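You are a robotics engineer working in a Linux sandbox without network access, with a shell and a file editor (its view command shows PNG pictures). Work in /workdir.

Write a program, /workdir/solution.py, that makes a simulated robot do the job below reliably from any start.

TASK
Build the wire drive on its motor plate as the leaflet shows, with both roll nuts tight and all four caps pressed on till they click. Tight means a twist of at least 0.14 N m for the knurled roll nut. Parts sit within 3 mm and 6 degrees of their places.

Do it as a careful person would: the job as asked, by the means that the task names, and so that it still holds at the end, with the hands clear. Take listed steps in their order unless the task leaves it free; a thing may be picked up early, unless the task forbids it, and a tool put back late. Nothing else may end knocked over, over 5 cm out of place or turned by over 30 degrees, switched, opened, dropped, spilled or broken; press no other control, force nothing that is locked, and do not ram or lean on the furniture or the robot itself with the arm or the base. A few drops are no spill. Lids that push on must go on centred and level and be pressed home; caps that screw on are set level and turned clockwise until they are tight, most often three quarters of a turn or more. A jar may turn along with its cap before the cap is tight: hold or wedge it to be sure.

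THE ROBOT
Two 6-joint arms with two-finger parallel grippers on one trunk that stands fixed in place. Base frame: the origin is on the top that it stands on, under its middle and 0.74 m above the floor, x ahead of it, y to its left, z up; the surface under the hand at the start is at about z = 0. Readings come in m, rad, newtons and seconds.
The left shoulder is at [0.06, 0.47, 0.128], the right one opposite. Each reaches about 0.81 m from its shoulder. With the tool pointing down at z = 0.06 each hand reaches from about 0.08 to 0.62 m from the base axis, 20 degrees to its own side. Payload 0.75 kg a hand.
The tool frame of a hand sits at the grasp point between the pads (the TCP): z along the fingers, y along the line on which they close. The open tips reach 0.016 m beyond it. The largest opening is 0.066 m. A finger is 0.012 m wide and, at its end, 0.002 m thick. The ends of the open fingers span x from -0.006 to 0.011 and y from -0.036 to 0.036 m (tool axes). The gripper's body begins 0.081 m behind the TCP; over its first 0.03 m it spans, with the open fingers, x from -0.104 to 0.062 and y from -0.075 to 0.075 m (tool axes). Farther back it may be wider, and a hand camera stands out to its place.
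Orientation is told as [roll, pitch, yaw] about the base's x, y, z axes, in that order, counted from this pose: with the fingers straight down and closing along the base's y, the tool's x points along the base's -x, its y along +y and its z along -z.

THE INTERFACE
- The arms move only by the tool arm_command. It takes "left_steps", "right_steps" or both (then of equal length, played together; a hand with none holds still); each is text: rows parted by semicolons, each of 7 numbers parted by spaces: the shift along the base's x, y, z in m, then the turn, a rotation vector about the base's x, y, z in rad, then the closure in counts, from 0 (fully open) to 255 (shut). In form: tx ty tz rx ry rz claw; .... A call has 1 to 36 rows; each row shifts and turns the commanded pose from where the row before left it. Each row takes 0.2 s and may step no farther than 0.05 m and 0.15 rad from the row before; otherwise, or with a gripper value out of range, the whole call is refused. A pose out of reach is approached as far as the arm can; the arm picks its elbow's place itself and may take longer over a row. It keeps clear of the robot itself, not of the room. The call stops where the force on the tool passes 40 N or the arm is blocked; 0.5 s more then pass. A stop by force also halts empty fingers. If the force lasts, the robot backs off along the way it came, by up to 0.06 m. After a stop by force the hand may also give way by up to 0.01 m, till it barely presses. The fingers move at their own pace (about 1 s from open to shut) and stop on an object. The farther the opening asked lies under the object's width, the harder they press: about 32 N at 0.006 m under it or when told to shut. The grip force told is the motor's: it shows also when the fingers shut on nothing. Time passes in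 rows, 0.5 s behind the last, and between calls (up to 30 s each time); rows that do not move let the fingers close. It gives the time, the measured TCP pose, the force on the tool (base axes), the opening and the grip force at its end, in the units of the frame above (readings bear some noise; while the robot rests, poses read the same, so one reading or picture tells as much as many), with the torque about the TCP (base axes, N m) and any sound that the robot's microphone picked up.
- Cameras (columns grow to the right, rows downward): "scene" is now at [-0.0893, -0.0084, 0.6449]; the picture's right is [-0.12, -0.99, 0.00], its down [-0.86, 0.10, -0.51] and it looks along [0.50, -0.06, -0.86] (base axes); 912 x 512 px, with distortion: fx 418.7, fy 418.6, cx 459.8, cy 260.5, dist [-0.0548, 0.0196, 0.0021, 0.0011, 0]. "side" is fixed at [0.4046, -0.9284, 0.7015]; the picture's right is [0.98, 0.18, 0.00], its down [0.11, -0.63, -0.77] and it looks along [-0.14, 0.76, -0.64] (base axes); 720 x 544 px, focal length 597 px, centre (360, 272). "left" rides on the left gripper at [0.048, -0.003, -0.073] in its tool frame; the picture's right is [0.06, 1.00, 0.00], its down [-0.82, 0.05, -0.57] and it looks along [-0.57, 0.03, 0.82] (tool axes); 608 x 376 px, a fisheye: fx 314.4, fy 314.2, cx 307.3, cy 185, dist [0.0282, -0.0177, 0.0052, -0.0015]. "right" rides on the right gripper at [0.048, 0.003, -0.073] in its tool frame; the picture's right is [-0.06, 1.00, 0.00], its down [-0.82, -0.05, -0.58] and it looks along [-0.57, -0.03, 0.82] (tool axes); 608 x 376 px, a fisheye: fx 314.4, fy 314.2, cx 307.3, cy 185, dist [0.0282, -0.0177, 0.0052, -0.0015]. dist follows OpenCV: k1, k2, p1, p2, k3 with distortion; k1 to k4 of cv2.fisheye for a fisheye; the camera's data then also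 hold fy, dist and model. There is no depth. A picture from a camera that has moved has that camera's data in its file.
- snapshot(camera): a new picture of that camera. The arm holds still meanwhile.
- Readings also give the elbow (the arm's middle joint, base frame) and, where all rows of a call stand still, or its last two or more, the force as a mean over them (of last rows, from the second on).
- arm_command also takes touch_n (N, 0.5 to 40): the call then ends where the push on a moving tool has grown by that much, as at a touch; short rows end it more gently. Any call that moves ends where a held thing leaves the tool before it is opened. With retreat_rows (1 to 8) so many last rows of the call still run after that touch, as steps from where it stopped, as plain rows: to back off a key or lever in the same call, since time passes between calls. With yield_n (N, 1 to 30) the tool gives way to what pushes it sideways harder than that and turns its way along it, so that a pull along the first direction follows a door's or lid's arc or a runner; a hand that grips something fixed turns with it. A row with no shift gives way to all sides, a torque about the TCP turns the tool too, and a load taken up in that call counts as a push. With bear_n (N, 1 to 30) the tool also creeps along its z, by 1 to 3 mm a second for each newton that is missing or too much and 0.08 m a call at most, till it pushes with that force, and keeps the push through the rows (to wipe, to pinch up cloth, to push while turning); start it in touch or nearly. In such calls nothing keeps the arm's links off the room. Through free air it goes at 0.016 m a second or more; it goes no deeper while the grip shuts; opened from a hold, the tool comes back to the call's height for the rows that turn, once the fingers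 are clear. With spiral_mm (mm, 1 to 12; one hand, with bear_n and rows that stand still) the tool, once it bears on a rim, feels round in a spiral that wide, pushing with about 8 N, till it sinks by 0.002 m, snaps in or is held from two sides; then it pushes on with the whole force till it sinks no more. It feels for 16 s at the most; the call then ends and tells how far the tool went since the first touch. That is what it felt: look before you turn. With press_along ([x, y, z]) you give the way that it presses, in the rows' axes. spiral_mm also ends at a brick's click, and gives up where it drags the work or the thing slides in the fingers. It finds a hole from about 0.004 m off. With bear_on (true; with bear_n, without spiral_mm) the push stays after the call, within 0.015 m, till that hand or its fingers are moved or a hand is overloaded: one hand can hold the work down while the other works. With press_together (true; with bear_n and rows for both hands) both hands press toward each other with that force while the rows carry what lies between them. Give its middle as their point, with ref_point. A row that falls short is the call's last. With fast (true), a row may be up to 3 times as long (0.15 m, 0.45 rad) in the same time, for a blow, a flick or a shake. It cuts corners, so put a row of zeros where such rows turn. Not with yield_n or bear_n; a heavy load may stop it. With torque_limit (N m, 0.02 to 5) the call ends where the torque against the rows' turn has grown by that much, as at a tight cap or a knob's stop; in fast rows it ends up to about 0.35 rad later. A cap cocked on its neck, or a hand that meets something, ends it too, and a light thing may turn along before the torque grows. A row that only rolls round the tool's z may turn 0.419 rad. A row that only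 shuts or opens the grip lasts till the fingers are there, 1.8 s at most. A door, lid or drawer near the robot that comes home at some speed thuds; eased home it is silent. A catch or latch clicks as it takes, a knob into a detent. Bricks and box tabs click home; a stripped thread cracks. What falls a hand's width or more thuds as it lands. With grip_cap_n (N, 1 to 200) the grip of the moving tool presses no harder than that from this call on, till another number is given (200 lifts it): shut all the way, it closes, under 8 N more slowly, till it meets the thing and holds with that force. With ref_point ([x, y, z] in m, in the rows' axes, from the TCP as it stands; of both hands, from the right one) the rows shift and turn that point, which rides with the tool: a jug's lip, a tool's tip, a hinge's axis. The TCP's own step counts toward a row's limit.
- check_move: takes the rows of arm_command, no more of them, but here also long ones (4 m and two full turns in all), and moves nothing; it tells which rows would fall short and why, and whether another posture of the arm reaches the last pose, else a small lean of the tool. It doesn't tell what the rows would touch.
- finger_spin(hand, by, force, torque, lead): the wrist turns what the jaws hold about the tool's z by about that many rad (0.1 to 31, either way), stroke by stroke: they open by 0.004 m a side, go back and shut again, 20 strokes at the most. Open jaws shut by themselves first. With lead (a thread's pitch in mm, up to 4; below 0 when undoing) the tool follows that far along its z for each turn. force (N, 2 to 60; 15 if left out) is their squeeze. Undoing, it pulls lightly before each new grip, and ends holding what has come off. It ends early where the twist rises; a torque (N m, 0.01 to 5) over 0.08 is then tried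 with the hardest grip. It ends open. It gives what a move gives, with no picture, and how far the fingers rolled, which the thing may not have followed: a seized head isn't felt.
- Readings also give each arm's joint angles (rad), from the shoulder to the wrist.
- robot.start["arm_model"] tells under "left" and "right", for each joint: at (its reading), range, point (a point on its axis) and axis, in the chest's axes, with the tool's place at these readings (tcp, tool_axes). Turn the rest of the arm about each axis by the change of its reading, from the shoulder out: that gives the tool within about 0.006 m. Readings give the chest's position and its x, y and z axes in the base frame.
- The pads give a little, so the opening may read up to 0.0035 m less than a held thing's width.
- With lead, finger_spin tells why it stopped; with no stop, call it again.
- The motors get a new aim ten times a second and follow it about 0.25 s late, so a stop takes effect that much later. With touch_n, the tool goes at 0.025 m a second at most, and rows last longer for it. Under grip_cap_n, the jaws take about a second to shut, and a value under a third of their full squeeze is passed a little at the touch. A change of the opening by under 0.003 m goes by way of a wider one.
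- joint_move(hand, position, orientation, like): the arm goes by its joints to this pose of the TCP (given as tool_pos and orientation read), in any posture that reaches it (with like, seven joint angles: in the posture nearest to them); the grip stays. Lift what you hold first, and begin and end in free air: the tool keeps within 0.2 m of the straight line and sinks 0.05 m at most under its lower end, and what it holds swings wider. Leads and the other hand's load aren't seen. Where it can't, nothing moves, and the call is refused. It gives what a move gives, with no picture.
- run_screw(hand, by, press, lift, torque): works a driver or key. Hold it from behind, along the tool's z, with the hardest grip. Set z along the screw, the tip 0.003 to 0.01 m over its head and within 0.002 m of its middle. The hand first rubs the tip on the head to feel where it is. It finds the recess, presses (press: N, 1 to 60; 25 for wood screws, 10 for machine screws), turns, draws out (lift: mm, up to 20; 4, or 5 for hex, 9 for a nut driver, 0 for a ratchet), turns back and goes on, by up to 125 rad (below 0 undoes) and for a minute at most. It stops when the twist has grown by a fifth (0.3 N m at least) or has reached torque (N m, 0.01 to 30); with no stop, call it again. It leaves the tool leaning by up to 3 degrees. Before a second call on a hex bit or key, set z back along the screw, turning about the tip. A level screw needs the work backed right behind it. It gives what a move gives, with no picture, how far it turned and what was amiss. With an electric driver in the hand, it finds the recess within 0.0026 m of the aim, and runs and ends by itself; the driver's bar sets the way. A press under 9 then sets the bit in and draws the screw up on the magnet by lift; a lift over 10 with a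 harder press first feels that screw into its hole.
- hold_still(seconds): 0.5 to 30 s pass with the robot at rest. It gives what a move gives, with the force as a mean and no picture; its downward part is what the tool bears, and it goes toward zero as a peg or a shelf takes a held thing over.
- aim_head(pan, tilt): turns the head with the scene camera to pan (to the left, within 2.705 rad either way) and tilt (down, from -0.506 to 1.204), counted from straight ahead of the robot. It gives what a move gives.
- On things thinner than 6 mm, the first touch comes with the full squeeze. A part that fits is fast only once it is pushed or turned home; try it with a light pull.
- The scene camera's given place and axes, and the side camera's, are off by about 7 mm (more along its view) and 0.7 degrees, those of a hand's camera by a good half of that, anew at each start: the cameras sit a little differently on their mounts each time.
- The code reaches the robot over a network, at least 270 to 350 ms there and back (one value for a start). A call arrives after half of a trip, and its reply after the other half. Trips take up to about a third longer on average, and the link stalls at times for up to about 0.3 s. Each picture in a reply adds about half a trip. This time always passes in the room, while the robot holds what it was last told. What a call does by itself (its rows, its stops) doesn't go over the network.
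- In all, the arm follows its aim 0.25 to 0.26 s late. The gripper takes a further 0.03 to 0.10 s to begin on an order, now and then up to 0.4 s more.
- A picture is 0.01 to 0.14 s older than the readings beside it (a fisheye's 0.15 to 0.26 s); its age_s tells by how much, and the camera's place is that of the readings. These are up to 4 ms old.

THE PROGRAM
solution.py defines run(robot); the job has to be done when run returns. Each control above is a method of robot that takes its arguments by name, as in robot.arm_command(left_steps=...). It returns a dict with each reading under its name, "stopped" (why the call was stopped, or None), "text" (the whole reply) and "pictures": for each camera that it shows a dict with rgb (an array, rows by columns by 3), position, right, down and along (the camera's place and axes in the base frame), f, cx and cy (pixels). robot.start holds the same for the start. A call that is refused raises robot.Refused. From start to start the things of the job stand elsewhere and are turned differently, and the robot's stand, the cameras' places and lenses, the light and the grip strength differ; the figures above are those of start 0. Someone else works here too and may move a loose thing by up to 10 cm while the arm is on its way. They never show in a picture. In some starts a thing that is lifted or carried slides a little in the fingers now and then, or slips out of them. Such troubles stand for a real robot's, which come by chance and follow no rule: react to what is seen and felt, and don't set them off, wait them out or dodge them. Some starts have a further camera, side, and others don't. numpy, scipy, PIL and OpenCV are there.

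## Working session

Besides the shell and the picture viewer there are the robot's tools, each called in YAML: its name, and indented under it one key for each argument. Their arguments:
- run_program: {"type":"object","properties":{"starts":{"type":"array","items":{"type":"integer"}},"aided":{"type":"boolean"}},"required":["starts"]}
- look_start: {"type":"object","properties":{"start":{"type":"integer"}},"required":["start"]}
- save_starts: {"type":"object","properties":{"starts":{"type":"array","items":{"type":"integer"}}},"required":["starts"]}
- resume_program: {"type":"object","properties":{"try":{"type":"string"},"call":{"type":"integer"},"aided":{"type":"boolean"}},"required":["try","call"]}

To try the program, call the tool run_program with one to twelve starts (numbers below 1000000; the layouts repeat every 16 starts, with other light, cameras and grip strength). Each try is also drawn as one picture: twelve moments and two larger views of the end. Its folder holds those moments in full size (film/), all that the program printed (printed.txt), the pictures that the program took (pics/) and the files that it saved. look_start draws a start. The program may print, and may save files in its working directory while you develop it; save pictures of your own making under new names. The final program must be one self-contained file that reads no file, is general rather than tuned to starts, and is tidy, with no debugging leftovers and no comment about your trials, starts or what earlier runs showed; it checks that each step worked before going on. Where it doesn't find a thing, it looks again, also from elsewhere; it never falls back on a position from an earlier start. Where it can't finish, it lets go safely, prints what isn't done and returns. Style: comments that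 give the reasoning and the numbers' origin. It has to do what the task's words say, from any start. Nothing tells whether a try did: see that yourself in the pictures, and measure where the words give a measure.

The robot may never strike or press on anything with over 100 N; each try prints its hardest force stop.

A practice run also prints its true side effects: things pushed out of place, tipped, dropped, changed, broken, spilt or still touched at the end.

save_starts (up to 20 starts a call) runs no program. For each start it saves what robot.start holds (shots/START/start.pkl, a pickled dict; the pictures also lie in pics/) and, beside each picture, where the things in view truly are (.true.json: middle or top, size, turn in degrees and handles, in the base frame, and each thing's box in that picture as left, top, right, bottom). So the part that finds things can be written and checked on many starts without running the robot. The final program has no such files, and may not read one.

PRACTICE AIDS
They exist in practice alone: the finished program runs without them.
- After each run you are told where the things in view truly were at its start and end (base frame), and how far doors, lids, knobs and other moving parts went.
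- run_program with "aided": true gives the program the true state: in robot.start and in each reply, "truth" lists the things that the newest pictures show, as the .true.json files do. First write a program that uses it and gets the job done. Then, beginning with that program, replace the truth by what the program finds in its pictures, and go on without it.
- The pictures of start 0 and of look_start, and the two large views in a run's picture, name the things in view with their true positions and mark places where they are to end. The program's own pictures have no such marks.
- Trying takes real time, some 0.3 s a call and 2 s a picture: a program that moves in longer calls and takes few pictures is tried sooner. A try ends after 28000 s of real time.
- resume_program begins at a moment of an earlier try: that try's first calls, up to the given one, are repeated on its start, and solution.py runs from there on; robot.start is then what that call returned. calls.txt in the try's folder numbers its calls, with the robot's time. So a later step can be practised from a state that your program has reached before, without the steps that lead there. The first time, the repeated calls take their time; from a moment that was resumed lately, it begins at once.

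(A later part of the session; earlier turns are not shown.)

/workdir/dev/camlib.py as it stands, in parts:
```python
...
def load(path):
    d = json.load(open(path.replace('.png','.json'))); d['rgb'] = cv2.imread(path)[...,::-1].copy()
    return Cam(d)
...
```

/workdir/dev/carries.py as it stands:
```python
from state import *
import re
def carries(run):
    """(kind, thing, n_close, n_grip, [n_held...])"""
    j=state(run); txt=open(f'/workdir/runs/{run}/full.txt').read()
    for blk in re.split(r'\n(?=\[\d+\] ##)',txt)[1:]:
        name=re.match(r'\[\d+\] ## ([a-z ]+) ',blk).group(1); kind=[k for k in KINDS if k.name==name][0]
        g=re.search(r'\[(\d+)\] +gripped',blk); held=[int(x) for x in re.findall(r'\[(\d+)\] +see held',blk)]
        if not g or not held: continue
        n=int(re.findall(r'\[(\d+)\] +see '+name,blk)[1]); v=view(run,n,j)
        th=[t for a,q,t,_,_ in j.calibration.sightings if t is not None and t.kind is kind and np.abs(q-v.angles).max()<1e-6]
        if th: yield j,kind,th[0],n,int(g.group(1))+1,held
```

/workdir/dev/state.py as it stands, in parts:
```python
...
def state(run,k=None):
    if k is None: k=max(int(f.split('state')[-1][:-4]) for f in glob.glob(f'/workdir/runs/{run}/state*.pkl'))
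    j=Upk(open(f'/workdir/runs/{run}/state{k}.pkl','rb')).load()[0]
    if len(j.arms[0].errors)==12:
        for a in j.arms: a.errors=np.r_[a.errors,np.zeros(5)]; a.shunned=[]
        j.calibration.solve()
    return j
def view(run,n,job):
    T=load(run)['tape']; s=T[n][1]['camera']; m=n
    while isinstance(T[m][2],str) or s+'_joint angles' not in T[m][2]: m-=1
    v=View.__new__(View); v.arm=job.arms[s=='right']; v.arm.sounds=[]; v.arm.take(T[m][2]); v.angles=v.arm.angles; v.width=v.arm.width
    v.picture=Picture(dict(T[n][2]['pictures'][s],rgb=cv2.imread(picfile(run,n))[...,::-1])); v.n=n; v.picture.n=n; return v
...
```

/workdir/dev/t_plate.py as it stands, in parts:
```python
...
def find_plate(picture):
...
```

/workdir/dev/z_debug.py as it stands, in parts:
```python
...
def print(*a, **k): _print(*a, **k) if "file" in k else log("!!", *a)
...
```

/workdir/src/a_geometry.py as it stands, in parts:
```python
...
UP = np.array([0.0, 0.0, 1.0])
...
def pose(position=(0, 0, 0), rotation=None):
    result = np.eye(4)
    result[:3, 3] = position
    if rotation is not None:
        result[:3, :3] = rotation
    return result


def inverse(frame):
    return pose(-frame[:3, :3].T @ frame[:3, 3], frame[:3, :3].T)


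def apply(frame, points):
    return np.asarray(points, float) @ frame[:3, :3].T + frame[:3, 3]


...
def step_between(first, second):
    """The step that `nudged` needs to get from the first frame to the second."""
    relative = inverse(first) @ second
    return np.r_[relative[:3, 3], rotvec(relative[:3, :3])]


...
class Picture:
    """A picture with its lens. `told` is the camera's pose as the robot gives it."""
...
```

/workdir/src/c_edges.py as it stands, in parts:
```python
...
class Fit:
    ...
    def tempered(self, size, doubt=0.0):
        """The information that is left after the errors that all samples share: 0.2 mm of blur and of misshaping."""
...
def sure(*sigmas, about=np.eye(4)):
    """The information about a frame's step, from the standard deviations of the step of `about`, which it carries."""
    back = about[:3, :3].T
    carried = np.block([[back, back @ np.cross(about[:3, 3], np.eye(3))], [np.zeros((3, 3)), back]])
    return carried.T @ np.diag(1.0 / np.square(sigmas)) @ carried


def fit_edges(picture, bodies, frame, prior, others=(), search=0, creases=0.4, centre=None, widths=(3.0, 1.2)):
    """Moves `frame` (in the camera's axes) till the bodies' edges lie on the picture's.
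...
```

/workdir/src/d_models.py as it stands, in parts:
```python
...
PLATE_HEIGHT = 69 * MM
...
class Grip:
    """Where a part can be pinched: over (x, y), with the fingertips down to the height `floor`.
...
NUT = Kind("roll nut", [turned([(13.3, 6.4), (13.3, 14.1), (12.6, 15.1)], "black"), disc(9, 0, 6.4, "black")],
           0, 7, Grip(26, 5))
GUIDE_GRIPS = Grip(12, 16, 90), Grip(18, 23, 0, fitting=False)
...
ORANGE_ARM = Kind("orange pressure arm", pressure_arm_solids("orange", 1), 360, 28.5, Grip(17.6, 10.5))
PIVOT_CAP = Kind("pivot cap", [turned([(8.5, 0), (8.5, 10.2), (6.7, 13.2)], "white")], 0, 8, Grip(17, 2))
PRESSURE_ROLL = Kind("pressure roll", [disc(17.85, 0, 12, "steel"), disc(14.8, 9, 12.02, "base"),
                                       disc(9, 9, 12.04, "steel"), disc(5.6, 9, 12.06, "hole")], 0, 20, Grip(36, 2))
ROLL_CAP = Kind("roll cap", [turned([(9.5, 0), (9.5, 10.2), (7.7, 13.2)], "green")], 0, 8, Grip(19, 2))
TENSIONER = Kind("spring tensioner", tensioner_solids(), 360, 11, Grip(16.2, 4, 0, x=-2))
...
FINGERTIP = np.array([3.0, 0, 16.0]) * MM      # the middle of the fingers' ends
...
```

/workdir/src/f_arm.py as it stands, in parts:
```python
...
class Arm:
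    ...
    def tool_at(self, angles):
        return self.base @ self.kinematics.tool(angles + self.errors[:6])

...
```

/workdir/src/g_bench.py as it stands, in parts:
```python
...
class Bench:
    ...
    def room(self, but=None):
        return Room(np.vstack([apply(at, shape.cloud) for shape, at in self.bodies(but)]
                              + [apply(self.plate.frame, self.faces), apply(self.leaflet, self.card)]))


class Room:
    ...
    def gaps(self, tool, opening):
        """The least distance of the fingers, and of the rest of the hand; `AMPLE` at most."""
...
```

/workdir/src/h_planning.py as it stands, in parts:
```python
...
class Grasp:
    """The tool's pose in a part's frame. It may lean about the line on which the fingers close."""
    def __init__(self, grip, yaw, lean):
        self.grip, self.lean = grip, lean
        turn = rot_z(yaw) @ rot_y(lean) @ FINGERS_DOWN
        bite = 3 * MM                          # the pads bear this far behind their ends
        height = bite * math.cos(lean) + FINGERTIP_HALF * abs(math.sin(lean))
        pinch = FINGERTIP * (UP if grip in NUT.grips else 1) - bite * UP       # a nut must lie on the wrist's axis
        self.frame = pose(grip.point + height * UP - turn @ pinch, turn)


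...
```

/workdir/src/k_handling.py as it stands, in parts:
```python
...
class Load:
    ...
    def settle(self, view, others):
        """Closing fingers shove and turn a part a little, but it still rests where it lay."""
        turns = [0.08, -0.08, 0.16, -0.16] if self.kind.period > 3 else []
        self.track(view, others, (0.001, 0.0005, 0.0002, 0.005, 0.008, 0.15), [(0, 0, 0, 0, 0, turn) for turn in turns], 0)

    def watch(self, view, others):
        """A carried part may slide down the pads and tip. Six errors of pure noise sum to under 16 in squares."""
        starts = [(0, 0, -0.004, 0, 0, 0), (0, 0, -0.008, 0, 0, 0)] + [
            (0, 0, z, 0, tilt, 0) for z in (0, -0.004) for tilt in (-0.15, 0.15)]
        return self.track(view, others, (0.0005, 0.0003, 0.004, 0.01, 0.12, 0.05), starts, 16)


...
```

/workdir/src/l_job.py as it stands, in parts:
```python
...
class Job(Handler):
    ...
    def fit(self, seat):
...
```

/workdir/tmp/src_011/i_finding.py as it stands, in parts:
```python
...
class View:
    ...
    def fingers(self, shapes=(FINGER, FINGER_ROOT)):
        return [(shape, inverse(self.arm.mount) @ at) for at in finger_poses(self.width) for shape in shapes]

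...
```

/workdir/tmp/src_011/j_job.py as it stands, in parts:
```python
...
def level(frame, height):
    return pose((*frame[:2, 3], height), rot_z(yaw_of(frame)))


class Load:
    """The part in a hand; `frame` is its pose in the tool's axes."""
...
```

View /workdir/tmp/a.png

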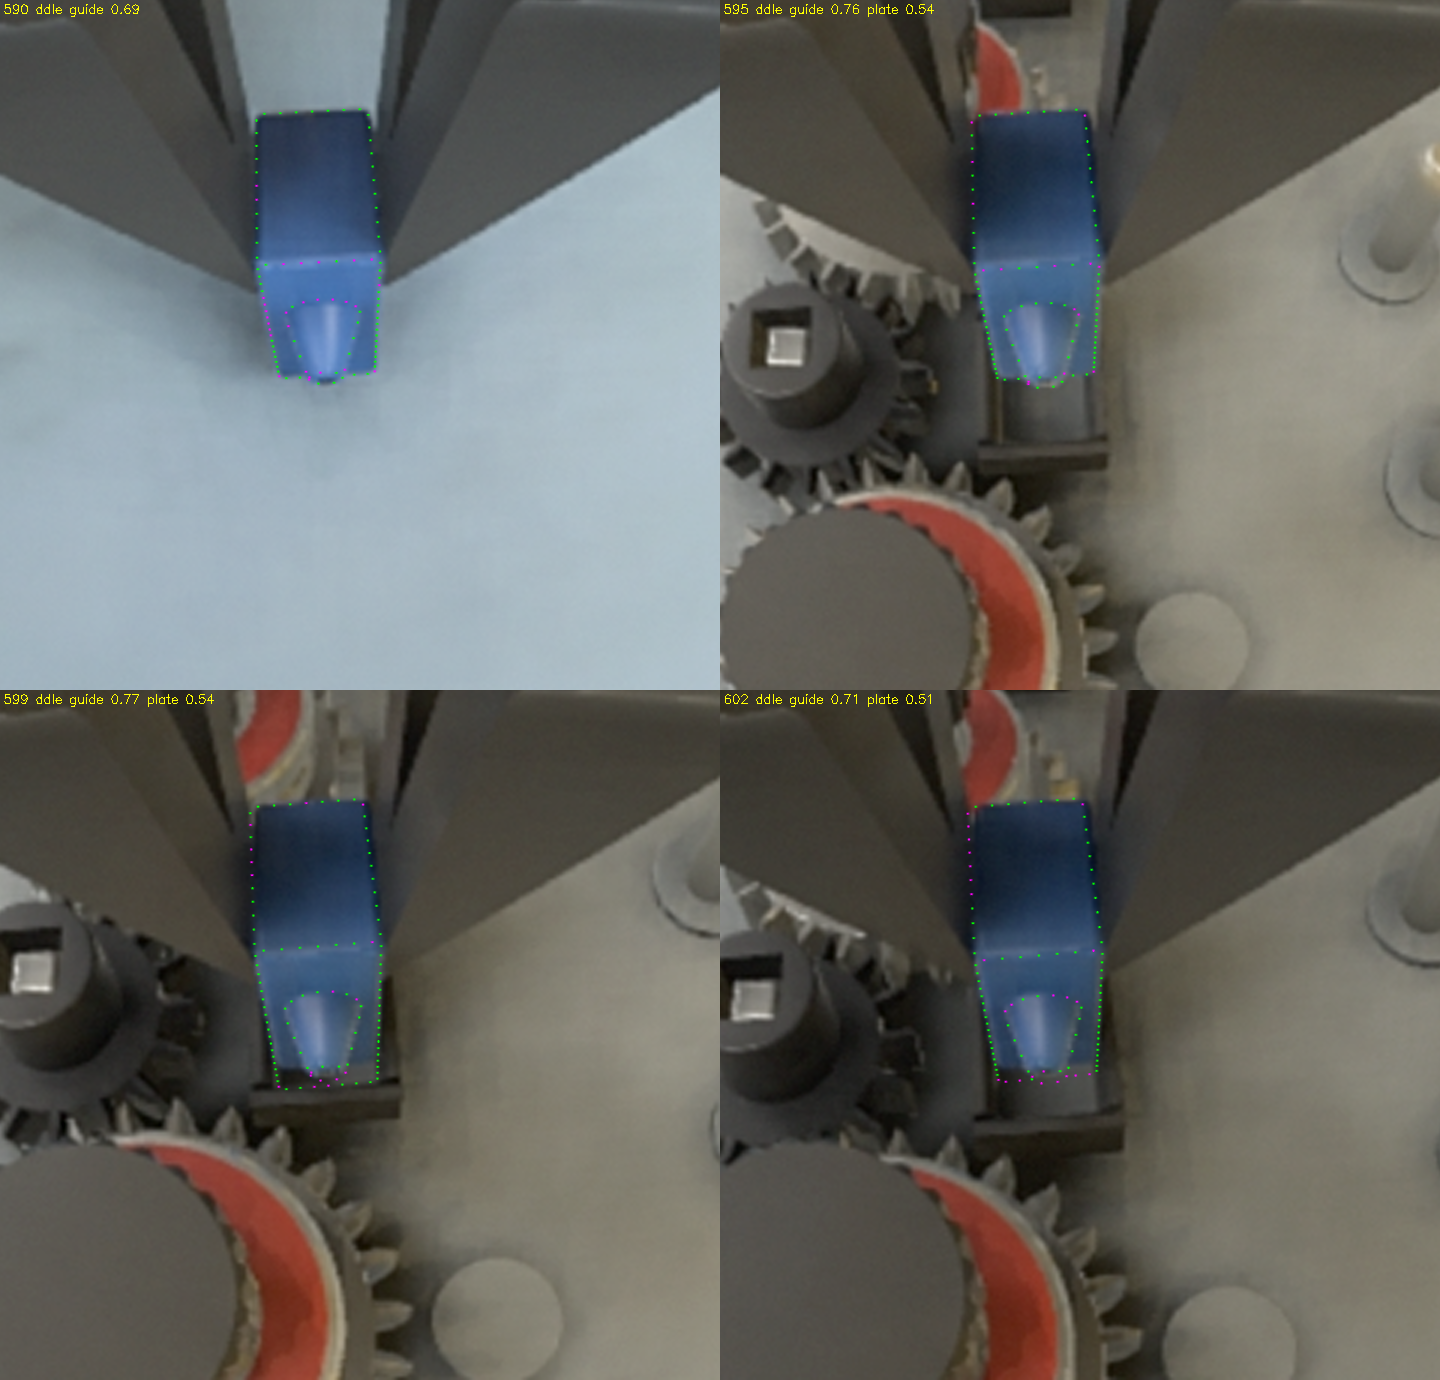

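```bash
cd /workdir; python3 - <<'E'
import re
p='src/d_models.py'; s=open(p).read()
s=s.replace('[(8.5, 0), (8.5, 10.2), (6.7, 13.2)]','[(8.5, 0), (8.5, 10.7), (6.5, 13)]')
s=s.replace('[(9.5, 0), (9.5, 10.2), (7.7, 13.2)], "green")], 0, 8, Grip(19, 2))','[(9.9, 0), (9.9, 11), (7.9, 13.2)], "green")], 0, 8, Grip(20, 2))')
s=s.replace('0, 7, Grip(26, 5))','0, 7, Grip(26, 3))')
open(p,'w').write(s)
p='src/h_planning.py'; s=open(p).read()
s=s.replace('''        pinch = FINGERTIP * (UP if grip in NUT.grips else 1) - bite * UP       # a nut must lie on the wrist's axis
        self.frame = pose(grip.point + height * UP - turn @ pinch, turn)''','''        self.frame = pose(grip.point + height * UP - turn @ (FINGERTIP - bite * UP), turn)''')
open(p,'w').write(s)
E
cd dev; cat > t_held3.py <<'E'
from carries import *
import builtins
for run in sys.argv[1:]:
  for j,kind,th,n,g,held in carries(run):
    v=view(run,g,j); H=inverse(v.arm.tool_at(v.angles))@th.frame; H[1,3]-=apply(H,kind.grips[0].point)[1]
    L=Load(v.arm,kind,kind.grips[0],H); builtins.show=lambda *a:None
    L.settle(v,[])
    def show(tag,v,fit):
        gap=step_between(L.seen,fit.frame); chi=gap@fit.tempered(kind.size)@gap
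        st=fit_edges(v.picture,[(kind.shape,np.eye(4))],L.seen,sure(.0001,.0001,.0001,.003,.003,.003),v.fingers(),widths=(1.2,))
        if chi>10 or fit.score<.45: print(run,v.n,kind.name,'still %.2f best %.2f chi %.0f'%(st.score,fit.score,chi),(gap*[1e3,1e3,1e3,57,57,57]).round(1))
    builtins.show=show
    for h in held[1:]: L.watch(view(run,h,j),[])
E
(python3 t_held3.py 012_start0 012_start2 011_start3 > ../tmp/o1.txt 2>&1 &  python3 t_held3.py 012_start5 012_start6 011_start4 > ../tmp/o2.txt 2>&1; wait); cat ../tmp/o1.txt ../tmp/o2.txt
```

```text
012_start0 345 roll nut still 0.31 best 0.74 chi 35 [-0.5 -0.1 -2.4  0.   3.2  0. ]
012_start0 599 middle guide still 0.43 best 0.48 chi 71 [-0.1  4.3  2.2  6.7  0.1 -0.3]
012_start0 602 middle guide still 0.39 best 0.40 chi 67 [ 0.2  5.6  2.7  9.1 -0.2 -0.3]
012_start0 605 middle guide still 0.35 best 0.39 chi 1 [ 0.2 -0.3  0.2 -1.3 -0.3 -0.8]
012_start0 612 middle guide still 0.37 best 0.42 chi 6 [-0.3 -1.8 -0.6 -2.4  0.3  0.8]
012_start0 626 middle guide still 0.38 best 0.46 chi 10 [ 0.1 -1.9 -0.6 -2.8 -0.3  0.2]
012_start0 639 middle guide still 0.37 best 0.39 chi 3 [ 0.1 -1.2 -0.2 -2.3 -0.3 -0.1]
012_start2 213 drive gear still 0.15 best 0.29 chi 62 [-0.7  1.7 -3.8 -2.  -1.4  0.2]
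012_start2 564 outlet guide still 0.68 best 0.70 chi 15 [-0.1  3.1  1.4  5.5  0.2 -0.3]
011_start3 184 motor pinion still 0.40 best 0.68 chi 17 [-0.   0.1 -0.1 -0.6  0.1  3.3]
011_start3 1168 middle guide still 0.44 best 0.44 chi 6 [-0.1  2.5  1.2  4.1  0.2  0.5]
011_start3 1171 middle guide still 0.43 best 0.52 chi 295 [-0.1  4.9 -1.3 10.7  0.4  1.9]
011_start3 1182 middle guide still 0.43 best 0.49 chi 16 [-0.1  1.7  3.   2.4  0.3  0.7]
011_start3 1187 middle guide still 0.37 best 0.47 chi 23 [ 0.1 -2.5 -1.  -5.6 -0.  -1.2]
011_start3 1192 middle guide still 0.46 best 0.53 chi 74 [-0.2 -3.8  0.3 -8.1  0.3  0.1]
011_start3 1294 yellow pressure arm still 0.51 best 0.83 chi 93 [-1.1 -0.2  0.3 -0.5  3.5  0. ]
011_start3 1297 yellow pressure arm still 0.74 best 0.83 chi 18 [-0.5 -0.  -0.  -0.1  1.5  0.2]
011_start3 1300 yellow pressure arm still 0.75 best 0.86 chi 17 [-0.5  0.1  0.1  0.1  1.5  0.2]
011_start3 1303 yellow pressure arm still 0.74 best 0.86 chi 17 [-0.5  0.1  0.2  0.   1.5  0.1]
011_start3 1307 yellow pressure arm still 0.29 best 0.83 chi 118 [-0.4  0.6  0.2  1.8  0.1 -3.1]
012_start5 236 drive gear still 0.23 best 0.62 chi 358 [ 0.1  0.1 -6.6 -0.   0.  -0.7]
012_start5 616 middle guide still 0.46 best 0.56 chi 93 [ 0.1 -3.6  1.4 -6.3 -0.2 -0.6]
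012_start5 619 middle guide still 0.45 best 0.51 chi 27 [ 0.2 -2.4  0.9 -4.7 -0.3  0.1]
012_start5 1021 roll cap still 0.13 best 0.70 chi 37 [ 0.1 -0.4 -2.  -2.6 -2.4  0. ]
012_start5 1054 spring tensioner still 0.62 best 0.75 chi 15 [-0.5  0.  -0.3 -0.3  1.5  0.3]
012_start5 1058 spring tensioner still 0.60 best 0.73 chi 12 [-0.5  0.  -0.2 -0.3  1.4  0.3]
012_start5 1061 spring tensioner still 0.62 best 0.75 chi 12 [-0.5  0.  -0.2 -0.3  1.4  0.3]
012_start6 205 drive gear still 0.41 best 0.43 chi 1 [-0.1  0.   0.2  0.2  0.2  0.3]
012_start6 209 drive gear still 0.37 best 0.40 chi 3 [-0.1  0.2 -0.1  0.4  0.4  0.8]
012_start6 212 drive gear still 0.36 best 0.39 chi 3 [-0.1  0.3 -0.1  0.5  0.2  0.5]
012_start6 373 feed roll still 0.54 best 0.70 chi 57 [-0.7 -1.2  1.1 -6.6  3.6  0. ]
012_start6 706 middle guide still 0.28 best 0.37 chi 37 [-0.   3.1  0.8  5.7  0.3  0.7]
012_start6 709 middle guide still 0.32 best 0.39 chi 30 [-0.   1.1 -2.1  3.7  0.3  0.8]
011_start4 209 motor pinion still 0.56 best 0.68 chi 14 [ 0.9  0.3  0.2  0.8 -2.7 -0.3]
011_start4 1260 outlet guide still 0.60 best 0.67 chi 14 [-0.   3.1  1.4  6.  -0.  -0.8]
011_start4 1271 outlet guide still 0.57 best 0.63 chi 16 [-0.1  3.4  1.8  6.   0.2 -1.2]
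011_start4 1298 middle guide still 0.41 best 0.42 chi 3 [-0.   1.5  0.2  3.1  0.1 -0.7]
011_start4 1301 middle guide still 0.36 best 0.40 chi 4 [0.1 2.  0.5 4.  0.1 0.1]
011_start4 1304 middle guide still 0.39 best 0.43 chi 13 [ 0.   2.3  0.5  4.5  0.1 -0.4]
011_start4 1449 orange pressure arm still 0.47 best 0.72 chi 20 [-0.3 -0.2  0.1 -0.6 -0.5 -1.4]
011_start4 1465 orange pressure arm still 0.45 best 0.72 chi 62 [ 0.4 -0.6  0.1 -2.5 -1.7 -1.3]
011_start4 1479 orange pressure arm still 0.20 best 0.72 chi 412 [-0.2  0.7  0.4  6.   5.1  1. ]
```

```bash
cd /workdir; cat src/e_calibration.py; cd dev; cat > t_roll.py <<'E'
from state import *
import json
j=state('012_start5',5)
for s in range(16):
    T=json.load(open(glob.glob(f'/workdir/shots/{s}/pics/*scene.true.json')[0])); T=T['things'] if isinstance(T,dict) else T
    p=[t for t in T if 'plate' in t['name']]
    print(s,[(t['name'],t.get('centre') or t.get('top')) for t in p])
E
python3 t_roll.py | head -20
```

```text
from d_models import *


# ----------------------------------------------------------------------------------------------
# Calibration. The motors' readings are off by some degrees and the hand cameras by some mm, anew
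# at each start. Every sighting of the fingers, the plate or a part on the table narrows that down.
# ----------------------------------------------------------------------------------------------

class Thing:
    """Something that rests at a known height and lean; its place and yaw are estimated."""

    def __init__(self, kind, frame, score=1.0):
        self.kind, self.frame, self.score = kind, frame, score

    @property
    def middle(self):
        return apply(self.frame, self.kind.shape.centre)

    def move_to(self, frame):
        """Takes the place and yaw of a fitted pose, but not its height and lean."""
        turn = frame[:3, :3] @ self.frame[:3, :3].T
        self.frame = pose((*frame[:2, 3], self.frame[2, 3]), rot_z(yaw_of(turn)) @ self.frame[:3, :3])


class Calibration:
    # An arm's errors, in mrad and mm: its six joints, its camera's shift and turn, its base's shift and lean.
    PRIOR = np.array([20, 15, 15, 60, 25, 50] + [4, 4, 4, 5, 5, 5] + [2, 2, 2, 6, 6]) * 1e-3
    ENCODER = 0.9e-3                           # rad: steps of 1.5 mrad and a little backlash

    def __init__(self, arms):
        self.arms = list(arms)
        self.sightings = []

    @staticmethod
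    def slopes(arm, angles, frame):
        """How a pose seems to step (in its own axes) in the hand camera as each of the arm's errors grows."""
        links = arm.base @ arm.kinematics.links(angles + arm.errors[:6])
        camera = links[-1] @ arm.mount
        frame = links[-1] if frame is None else frame
        none = np.zeros((3, 3))
        axes = np.vstack([links[range(6), :3, Kinematics.AXES], none, camera[:3, :3].T, none, np.eye(3)[:2]])
        shifts = np.cross(axes, frame[:3, 3] - np.vstack([links[:6, :3, 3], [camera[:3, 3]] * 6, [links[0, :3, 3]] * 5]))
        shifts[6:9], shifts[12:15] = camera[:3, :3].T, np.eye(3)
        return -np.vstack([(shifts @ frame[:3, :3]).T, (axes @ frame[:3, :3]).T]), inverse(camera) @ frame

    def add(self, arm, angles, thing, fit, size):
        """Takes in a fit of a thing that is about 2 `size` across; `thing` is None for the arm's own fingers."""
        by_joint = np.zeros((6, 6)) if thing is None else self.slopes(arm, angles, thing.frame)[0][:, :6]
        information = fit.tempered(size, by_joint @ by_joint.T * self.ENCODER ** 2)
        # A second look from the same place has the same errors, so it takes the place of the first.
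        self.sightings = [old for old in self.sightings if old[2] is not thing or np.abs(old[1] - angles).max() > 0.03]
        self.sightings.append((arm, angles, thing, fit.frame, information))
        self.solve()

    def solve(self, rounds=3):
        things = list(dict.fromkeys(thing for _, _, thing, _, _ in self.sightings if thing is not None))
        size = len(self.PRIOR)
        first = size * len(self.arms)
        for number in range(rounds):
            weights = np.r_[np.tile(self.PRIOR ** -2.0, len(self.arms)), np.tile([1.0, 1.0, 10.0], len(things))]
            normal = np.diag(weights)
            pull = -weights * np.r_[np.concatenate([arm.errors for arm in self.arms]), np.zeros(3 * len(things))]
            for age, (arm, angles, thing, seen, information) in enumerate(self.sightings[::-1]):
                slopes, expected = self.slopes(arm, angles, None if thing is None else thing.frame)
                columns = size * self.arms.index(arm) + np.arange(size)
                if thing is None:
                    slopes[:, :6] = slopes[:, 12:] = 0
                else:
                    axes = thing.frame[:3, :3]
                    slopes = np.c_[slopes, np.r_[axes[0], 0, 0, 0], np.r_[axes[1], 0, 0, 0], np.r_[0, 0, 0, axes[2]]]
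                    columns = np.r_[columns, first + 3 * things.index(thing) + np.arange(3)]
                gap = step_between(expected, seen)
                # A sighting that disagrees with the rest fades; the newest gets one round to make its case.
                weight = 1.0 if number == age == 0 else 1 / (1 + gap @ information @ gap / 20)
                # The model is good to 1 mm only, so what was just seen, where the arm works now, counts the most.
                weighted = slopes.T @ information * weight * (0.2 + 0.8 * math.exp(-age / 5))
                normal[np.ix_(columns, columns)] += weighted @ slopes
                pull[columns] += weighted @ gap
            covariance = np.linalg.inv(normal)
            change = covariance @ pull
            for i, arm in enumerate(self.arms):
                own = slice(size * i, size * (i + 1))
                arm.errors, arm.doubt = arm.errors + change[own], covariance[own, own]
            for thing, (x, y, yaw) in zip(things, change[first:].reshape(-1, 3)):
                thing.frame = pose(thing.frame[:3, 3] + (x, y, 0), rot_z(yaw) @ thing.frame[:3, :3])
0 []
1 []
2 []
3 []
4 []
5 []
6 []
7 []
8 []
9 []
10 []
11 []
12 []
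13 []
14 []
15 []
```

```bash
cd /workdir/dev; ls ../shots/0/pics ../tmp | head -60; sed -n 1,40p data.py
```

```text
../shots/0/pics:
000_left.json
000_left.png
000_left.true.json
000_right.json
000_right.png
000_right.true.json
000_scene.json
000_scene.png
000_scene.true.json
000_side.json
000_side.png
000_side.true.json

../tmp:
a.png
b.png
leaf.png
m0.jpg
m1.jpg
model_011_start1.pkl
model_011_start3.pkl
model_011_start4.pkl
model_011_start5.pkl
o1
o1.txt
o2.txt
src_011
import sys, pickle, glob, json, os
sys.path.insert(0,'/workdir/src'); sys.path.insert(0,'/workdir/dev')
import numpy as np, cv2
np.set_printoptions(precision=3,suppress=True,linewidth=200)
def pics(run):
    L=[l for l in pickle.load(open(f'/workdir/runs/{run}/log.pkl','rb')) if l['kind']=='pic']
    fs=sorted([f for f in glob.glob(f'/workdir/runs/{run}/pics/*.png') if not os.path.basename(f).startswith('000_')],key=lambda f:int(os.path.basename(f).split('_')[0]))
    assert len(fs)==len(L),(len(fs),len(L))
    for l,f in zip(L,fs): l['file']=f
    return L
def rgb(l): return cv2.imread(l['file'])[...,::-1].copy()
def picdata(l): return dict(l['data'],rgb=rgb(l))
def gam(i): return np.clip(255*(i/255.)**0.75*1.1,0,255).astype('uint8')
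```

```bash
cd /workdir/dev; cat > t_roll.py <<'E'
from state import *
j=state('012_start5',5); P0=j.bench.plate.frame.copy(); L0=j.bench.leaflet.copy()
for s in range(16):
    S=pickle.load(open(f'/workdir/shots/{s}/start.pkl','rb')); pic=Picture(S['pictures']['scene']); f=find_plate(pic)
    P=level(pic.told@f.frame,PLATE_HEIGHT); j.bench.plate.frame=P; j.bench.leaflet=P@inverse(P0)@L0; j.bench.loose=[]; room=j.bench.room()
    out=[]
    for y in (-.04,.04):
        seat=P@pose((-.02,y,.025))
        g=[min(room.gaps(seat@Grasp(NUT.grips[0],a,0).frame,.04)[1:]) for a in np.arange(0,6.28,.2)]
        out.append((seat[:2,3].round(3),round(min(g)*1000),[round(np.linalg.norm((seat[:3,3]-a.kinematics.shoulder)[:2]),3) for a in j.arms]))
    print(s,round(f.score,2),*out)
E
python3 t_roll.py | sed 's/np.float64//g'
```

```text
0 0.71 (array([ 0.269, -0.134]), 30, [(0.639), (0.396)]) (array([ 0.269, -0.054]), 30, [(0.565), (0.466)])
1 0.7 (array([0.297, 0.109]), 30, [(0.432), (0.625)]) (array([0.297, 0.189]), 30, [(0.368), (0.7)])
2 0.72 (array([0.295, 0.017]), 30, [(0.511), (0.541)]) (array([0.295, 0.097]), 30, [(0.441), (0.613)])
3 0.73 (array([ 0.252, -0.042]), 30, [(0.547), (0.469)]) (array([0.252, 0.038]), 30, [(0.473), (0.543)])
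4 0.72 (array([ 0.306, -0.098]), 30, [(0.619), (0.447)]) (array([ 0.307, -0.018]), 30, [(0.547), (0.515)])
5 0.63 (array([ 0.16 , -0.192]), 30, [(0.67), (0.295)]) (array([ 0.159, -0.112]), 30, [(0.591), (0.371)])
6 0.71 (array([ 0.302, -0.194]), 30, [(0.706), (0.367)]) (array([ 0.301, -0.114]), 30, [(0.631), (0.43)])
7 0.71 (array([ 0.258, -0.143]), 30, [(0.644), (0.383)]) (array([ 0.257, -0.063]), 30, [(0.568), (0.453)])
8 0.69 (array([ 0.308, -0.082]), 30, [(0.605), (0.461)]) (array([ 0.309, -0.002]), 30, [(0.534), (0.53)])
9 0.72 (array([ 0.31 , -0.179]), 30, [(0.696), (0.384)]) (array([ 0.31 , -0.099]), 30, [(0.622), (0.447)])
10 0.67 (array([ 0.251, -0.131]), 30, [(0.63), (0.389)]) (array([ 0.25 , -0.051]), 30, [(0.554), (0.461)])
11 0.71 (array([ 0.307, -0.099]), 30, [(0.62), (0.446)]) (array([ 0.308, -0.019]), 30, [(0.548), (0.515)])
12 0.71 (array([ 0.249, -0.187]), 30, [(0.684), (0.34)]) (array([ 0.248, -0.107]), 30, [(0.607), (0.409)])
13 0.72 (array([ 0.257, -0.044]), 30, [(0.55), (0.47)]) (array([0.257, 0.036]), 30, [(0.476), (0.544)])
14 0.69 (array([ 0.313, -0.093]), 30, [(0.617), (0.454)]) (array([ 0.312, -0.013]), 30, [(0.545), (0.522)])
15 0.66 (array([0.315, 0.016]), 30, [(0.521), (0.549)]) (array([0.315, 0.096]), 30, [(0.453), (0.621)])
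```

```bash
cd /workdir/dev; python3 - <<'E'
import pickle,glob,collections,re
C=collections.Counter()
for f in glob.glob('/workdir/runs/*/dbg.pkl'):
    D=pickle.load(open(f,'rb'))
    for name,kw,r in D['tape']:
        if isinstance(r,dict):
            for h in re.findall('heard: (.*)',r.get('text','')): C[name,h]+=1
            if r.get('stopped'): C[name,re.sub(r'\d+','',r['stopped'])]+=1
            if name=='snapshot': last=r
for k,v in C.items(): print(k,v)
print(last.keys(), last['text'][:300])
E
sed -n 1,75p ../src/a_geometry.py
```

```text
('arm_command', 'snap') 11
('joint_move', 'pop') 2
('arm_command', 'stopped in row  (right hand): the held thing left the tool; the commanded pose is now the measured one') 6
('finger_spin', 'the jaws are shut, and hold nothing') 1
('joint_move', 'snap') 12
('arm_command', 'stopped in row  (right hand): the torque grew by the amount asked; the commanded pose is now the measured one') 3
('finger_spin', 'the grip shut on nothing') 4
('arm_command', 'stopped in row  (left hand): the held thing left the tool; the commanded pose is now the measured one') 3
('arm_command', 'thud') 1
('finger_spin', 'the arm has no room for the strokes') 1
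('arm_command', 'stopped in row  (left hand): the force on the tool passed its limit at  N (the readings are from after the stop); the commanded pose is now the measured one') 20
('arm_command', 'stopped in row  (right hand): the force on the tool passed its limit at  N (the readings are from after the stop); the commanded pose is now the measured one') 30
('joint_move', 'stopped (left hand): the force on the tool passed its limit at  N (the readings are from after the stop); the commanded pose is now the measured one') 11
('finger_spin', 'the force on the tool changed by as much as was asked; the commanded pose is now the measured one') 1
('arm_command', 'pop') 1
('finger_spin', 'thud, thud') 1
dict_keys(['stopped', 'text', 'taken', 'truth', 'pictures']) taken
import math
import re

import cv2
import numpy as np
from scipy.spatial import cKDTree

MM = 0.001
DEG = math.pi / 180
UP = np.array([0.0, 0.0, 1.0])
FINGERS_DOWN = np.diag([-1.0, 1.0, -1.0])      # the tool's axes at roll = pitch = yaw = 0


# ----------------------------------------------------------------------------------------------
# Poses (4 x 4 matrices) and cameras
# ----------------------------------------------------------------------------------------------

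def rot(vector):
    return cv2.Rodrigues(np.asarray(vector, float))[0]


def rot_x(angle):
    return rot([angle, 0, 0])


def rot_y(angle):
    return rot([0, angle, 0])


def rot_z(angle):
    return rot([0, 0, angle])


def rotvec(matrix):
    skew = np.array([matrix[2, 1] - matrix[1, 2], matrix[0, 2] - matrix[2, 0], matrix[1, 0] - matrix[0, 1]]) / 2
    sine, cosine = np.linalg.norm(skew), (np.trace(matrix) - 1) / 2
    if cosine < -0.99:
        return cv2.Rodrigues(np.ascontiguousarray(matrix))[0].ravel()
    return skew if sine < 1e-9 else skew * math.atan2(sine, cosine) / sine


def pose(position=(0, 0, 0), rotation=None):
    result = np.eye(4)
    result[:3, 3] = position
    if rotation is not None:
        result[:3, :3] = rotation
    return result


def inverse(frame):
    return pose(-frame[:3, :3].T @ frame[:3, 3], frame[:3, :3].T)


def apply(frame, points):
    return np.asarray(points, float) @ frame[:3, :3].T + frame[:3, 3]


def shifted(frame, shift):
    return pose(frame[:3, 3] + shift, frame[:3, :3])


def nudged(frame, step):
    """The frame after a small step (shift, turn) that is given in its own axes."""
    return frame @ pose(step[:3], rot(step[3:]))


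def step_between(first, second):
    """The step that `nudged` needs to get from the first frame to the second."""
    relative = inverse(first) @ second
    return np.r_[relative[:3, 3], rotvec(relative[:3, :3])]


def yaw_of(frame):
    return math.atan2(frame[1, 0], frame[0, 0])
```

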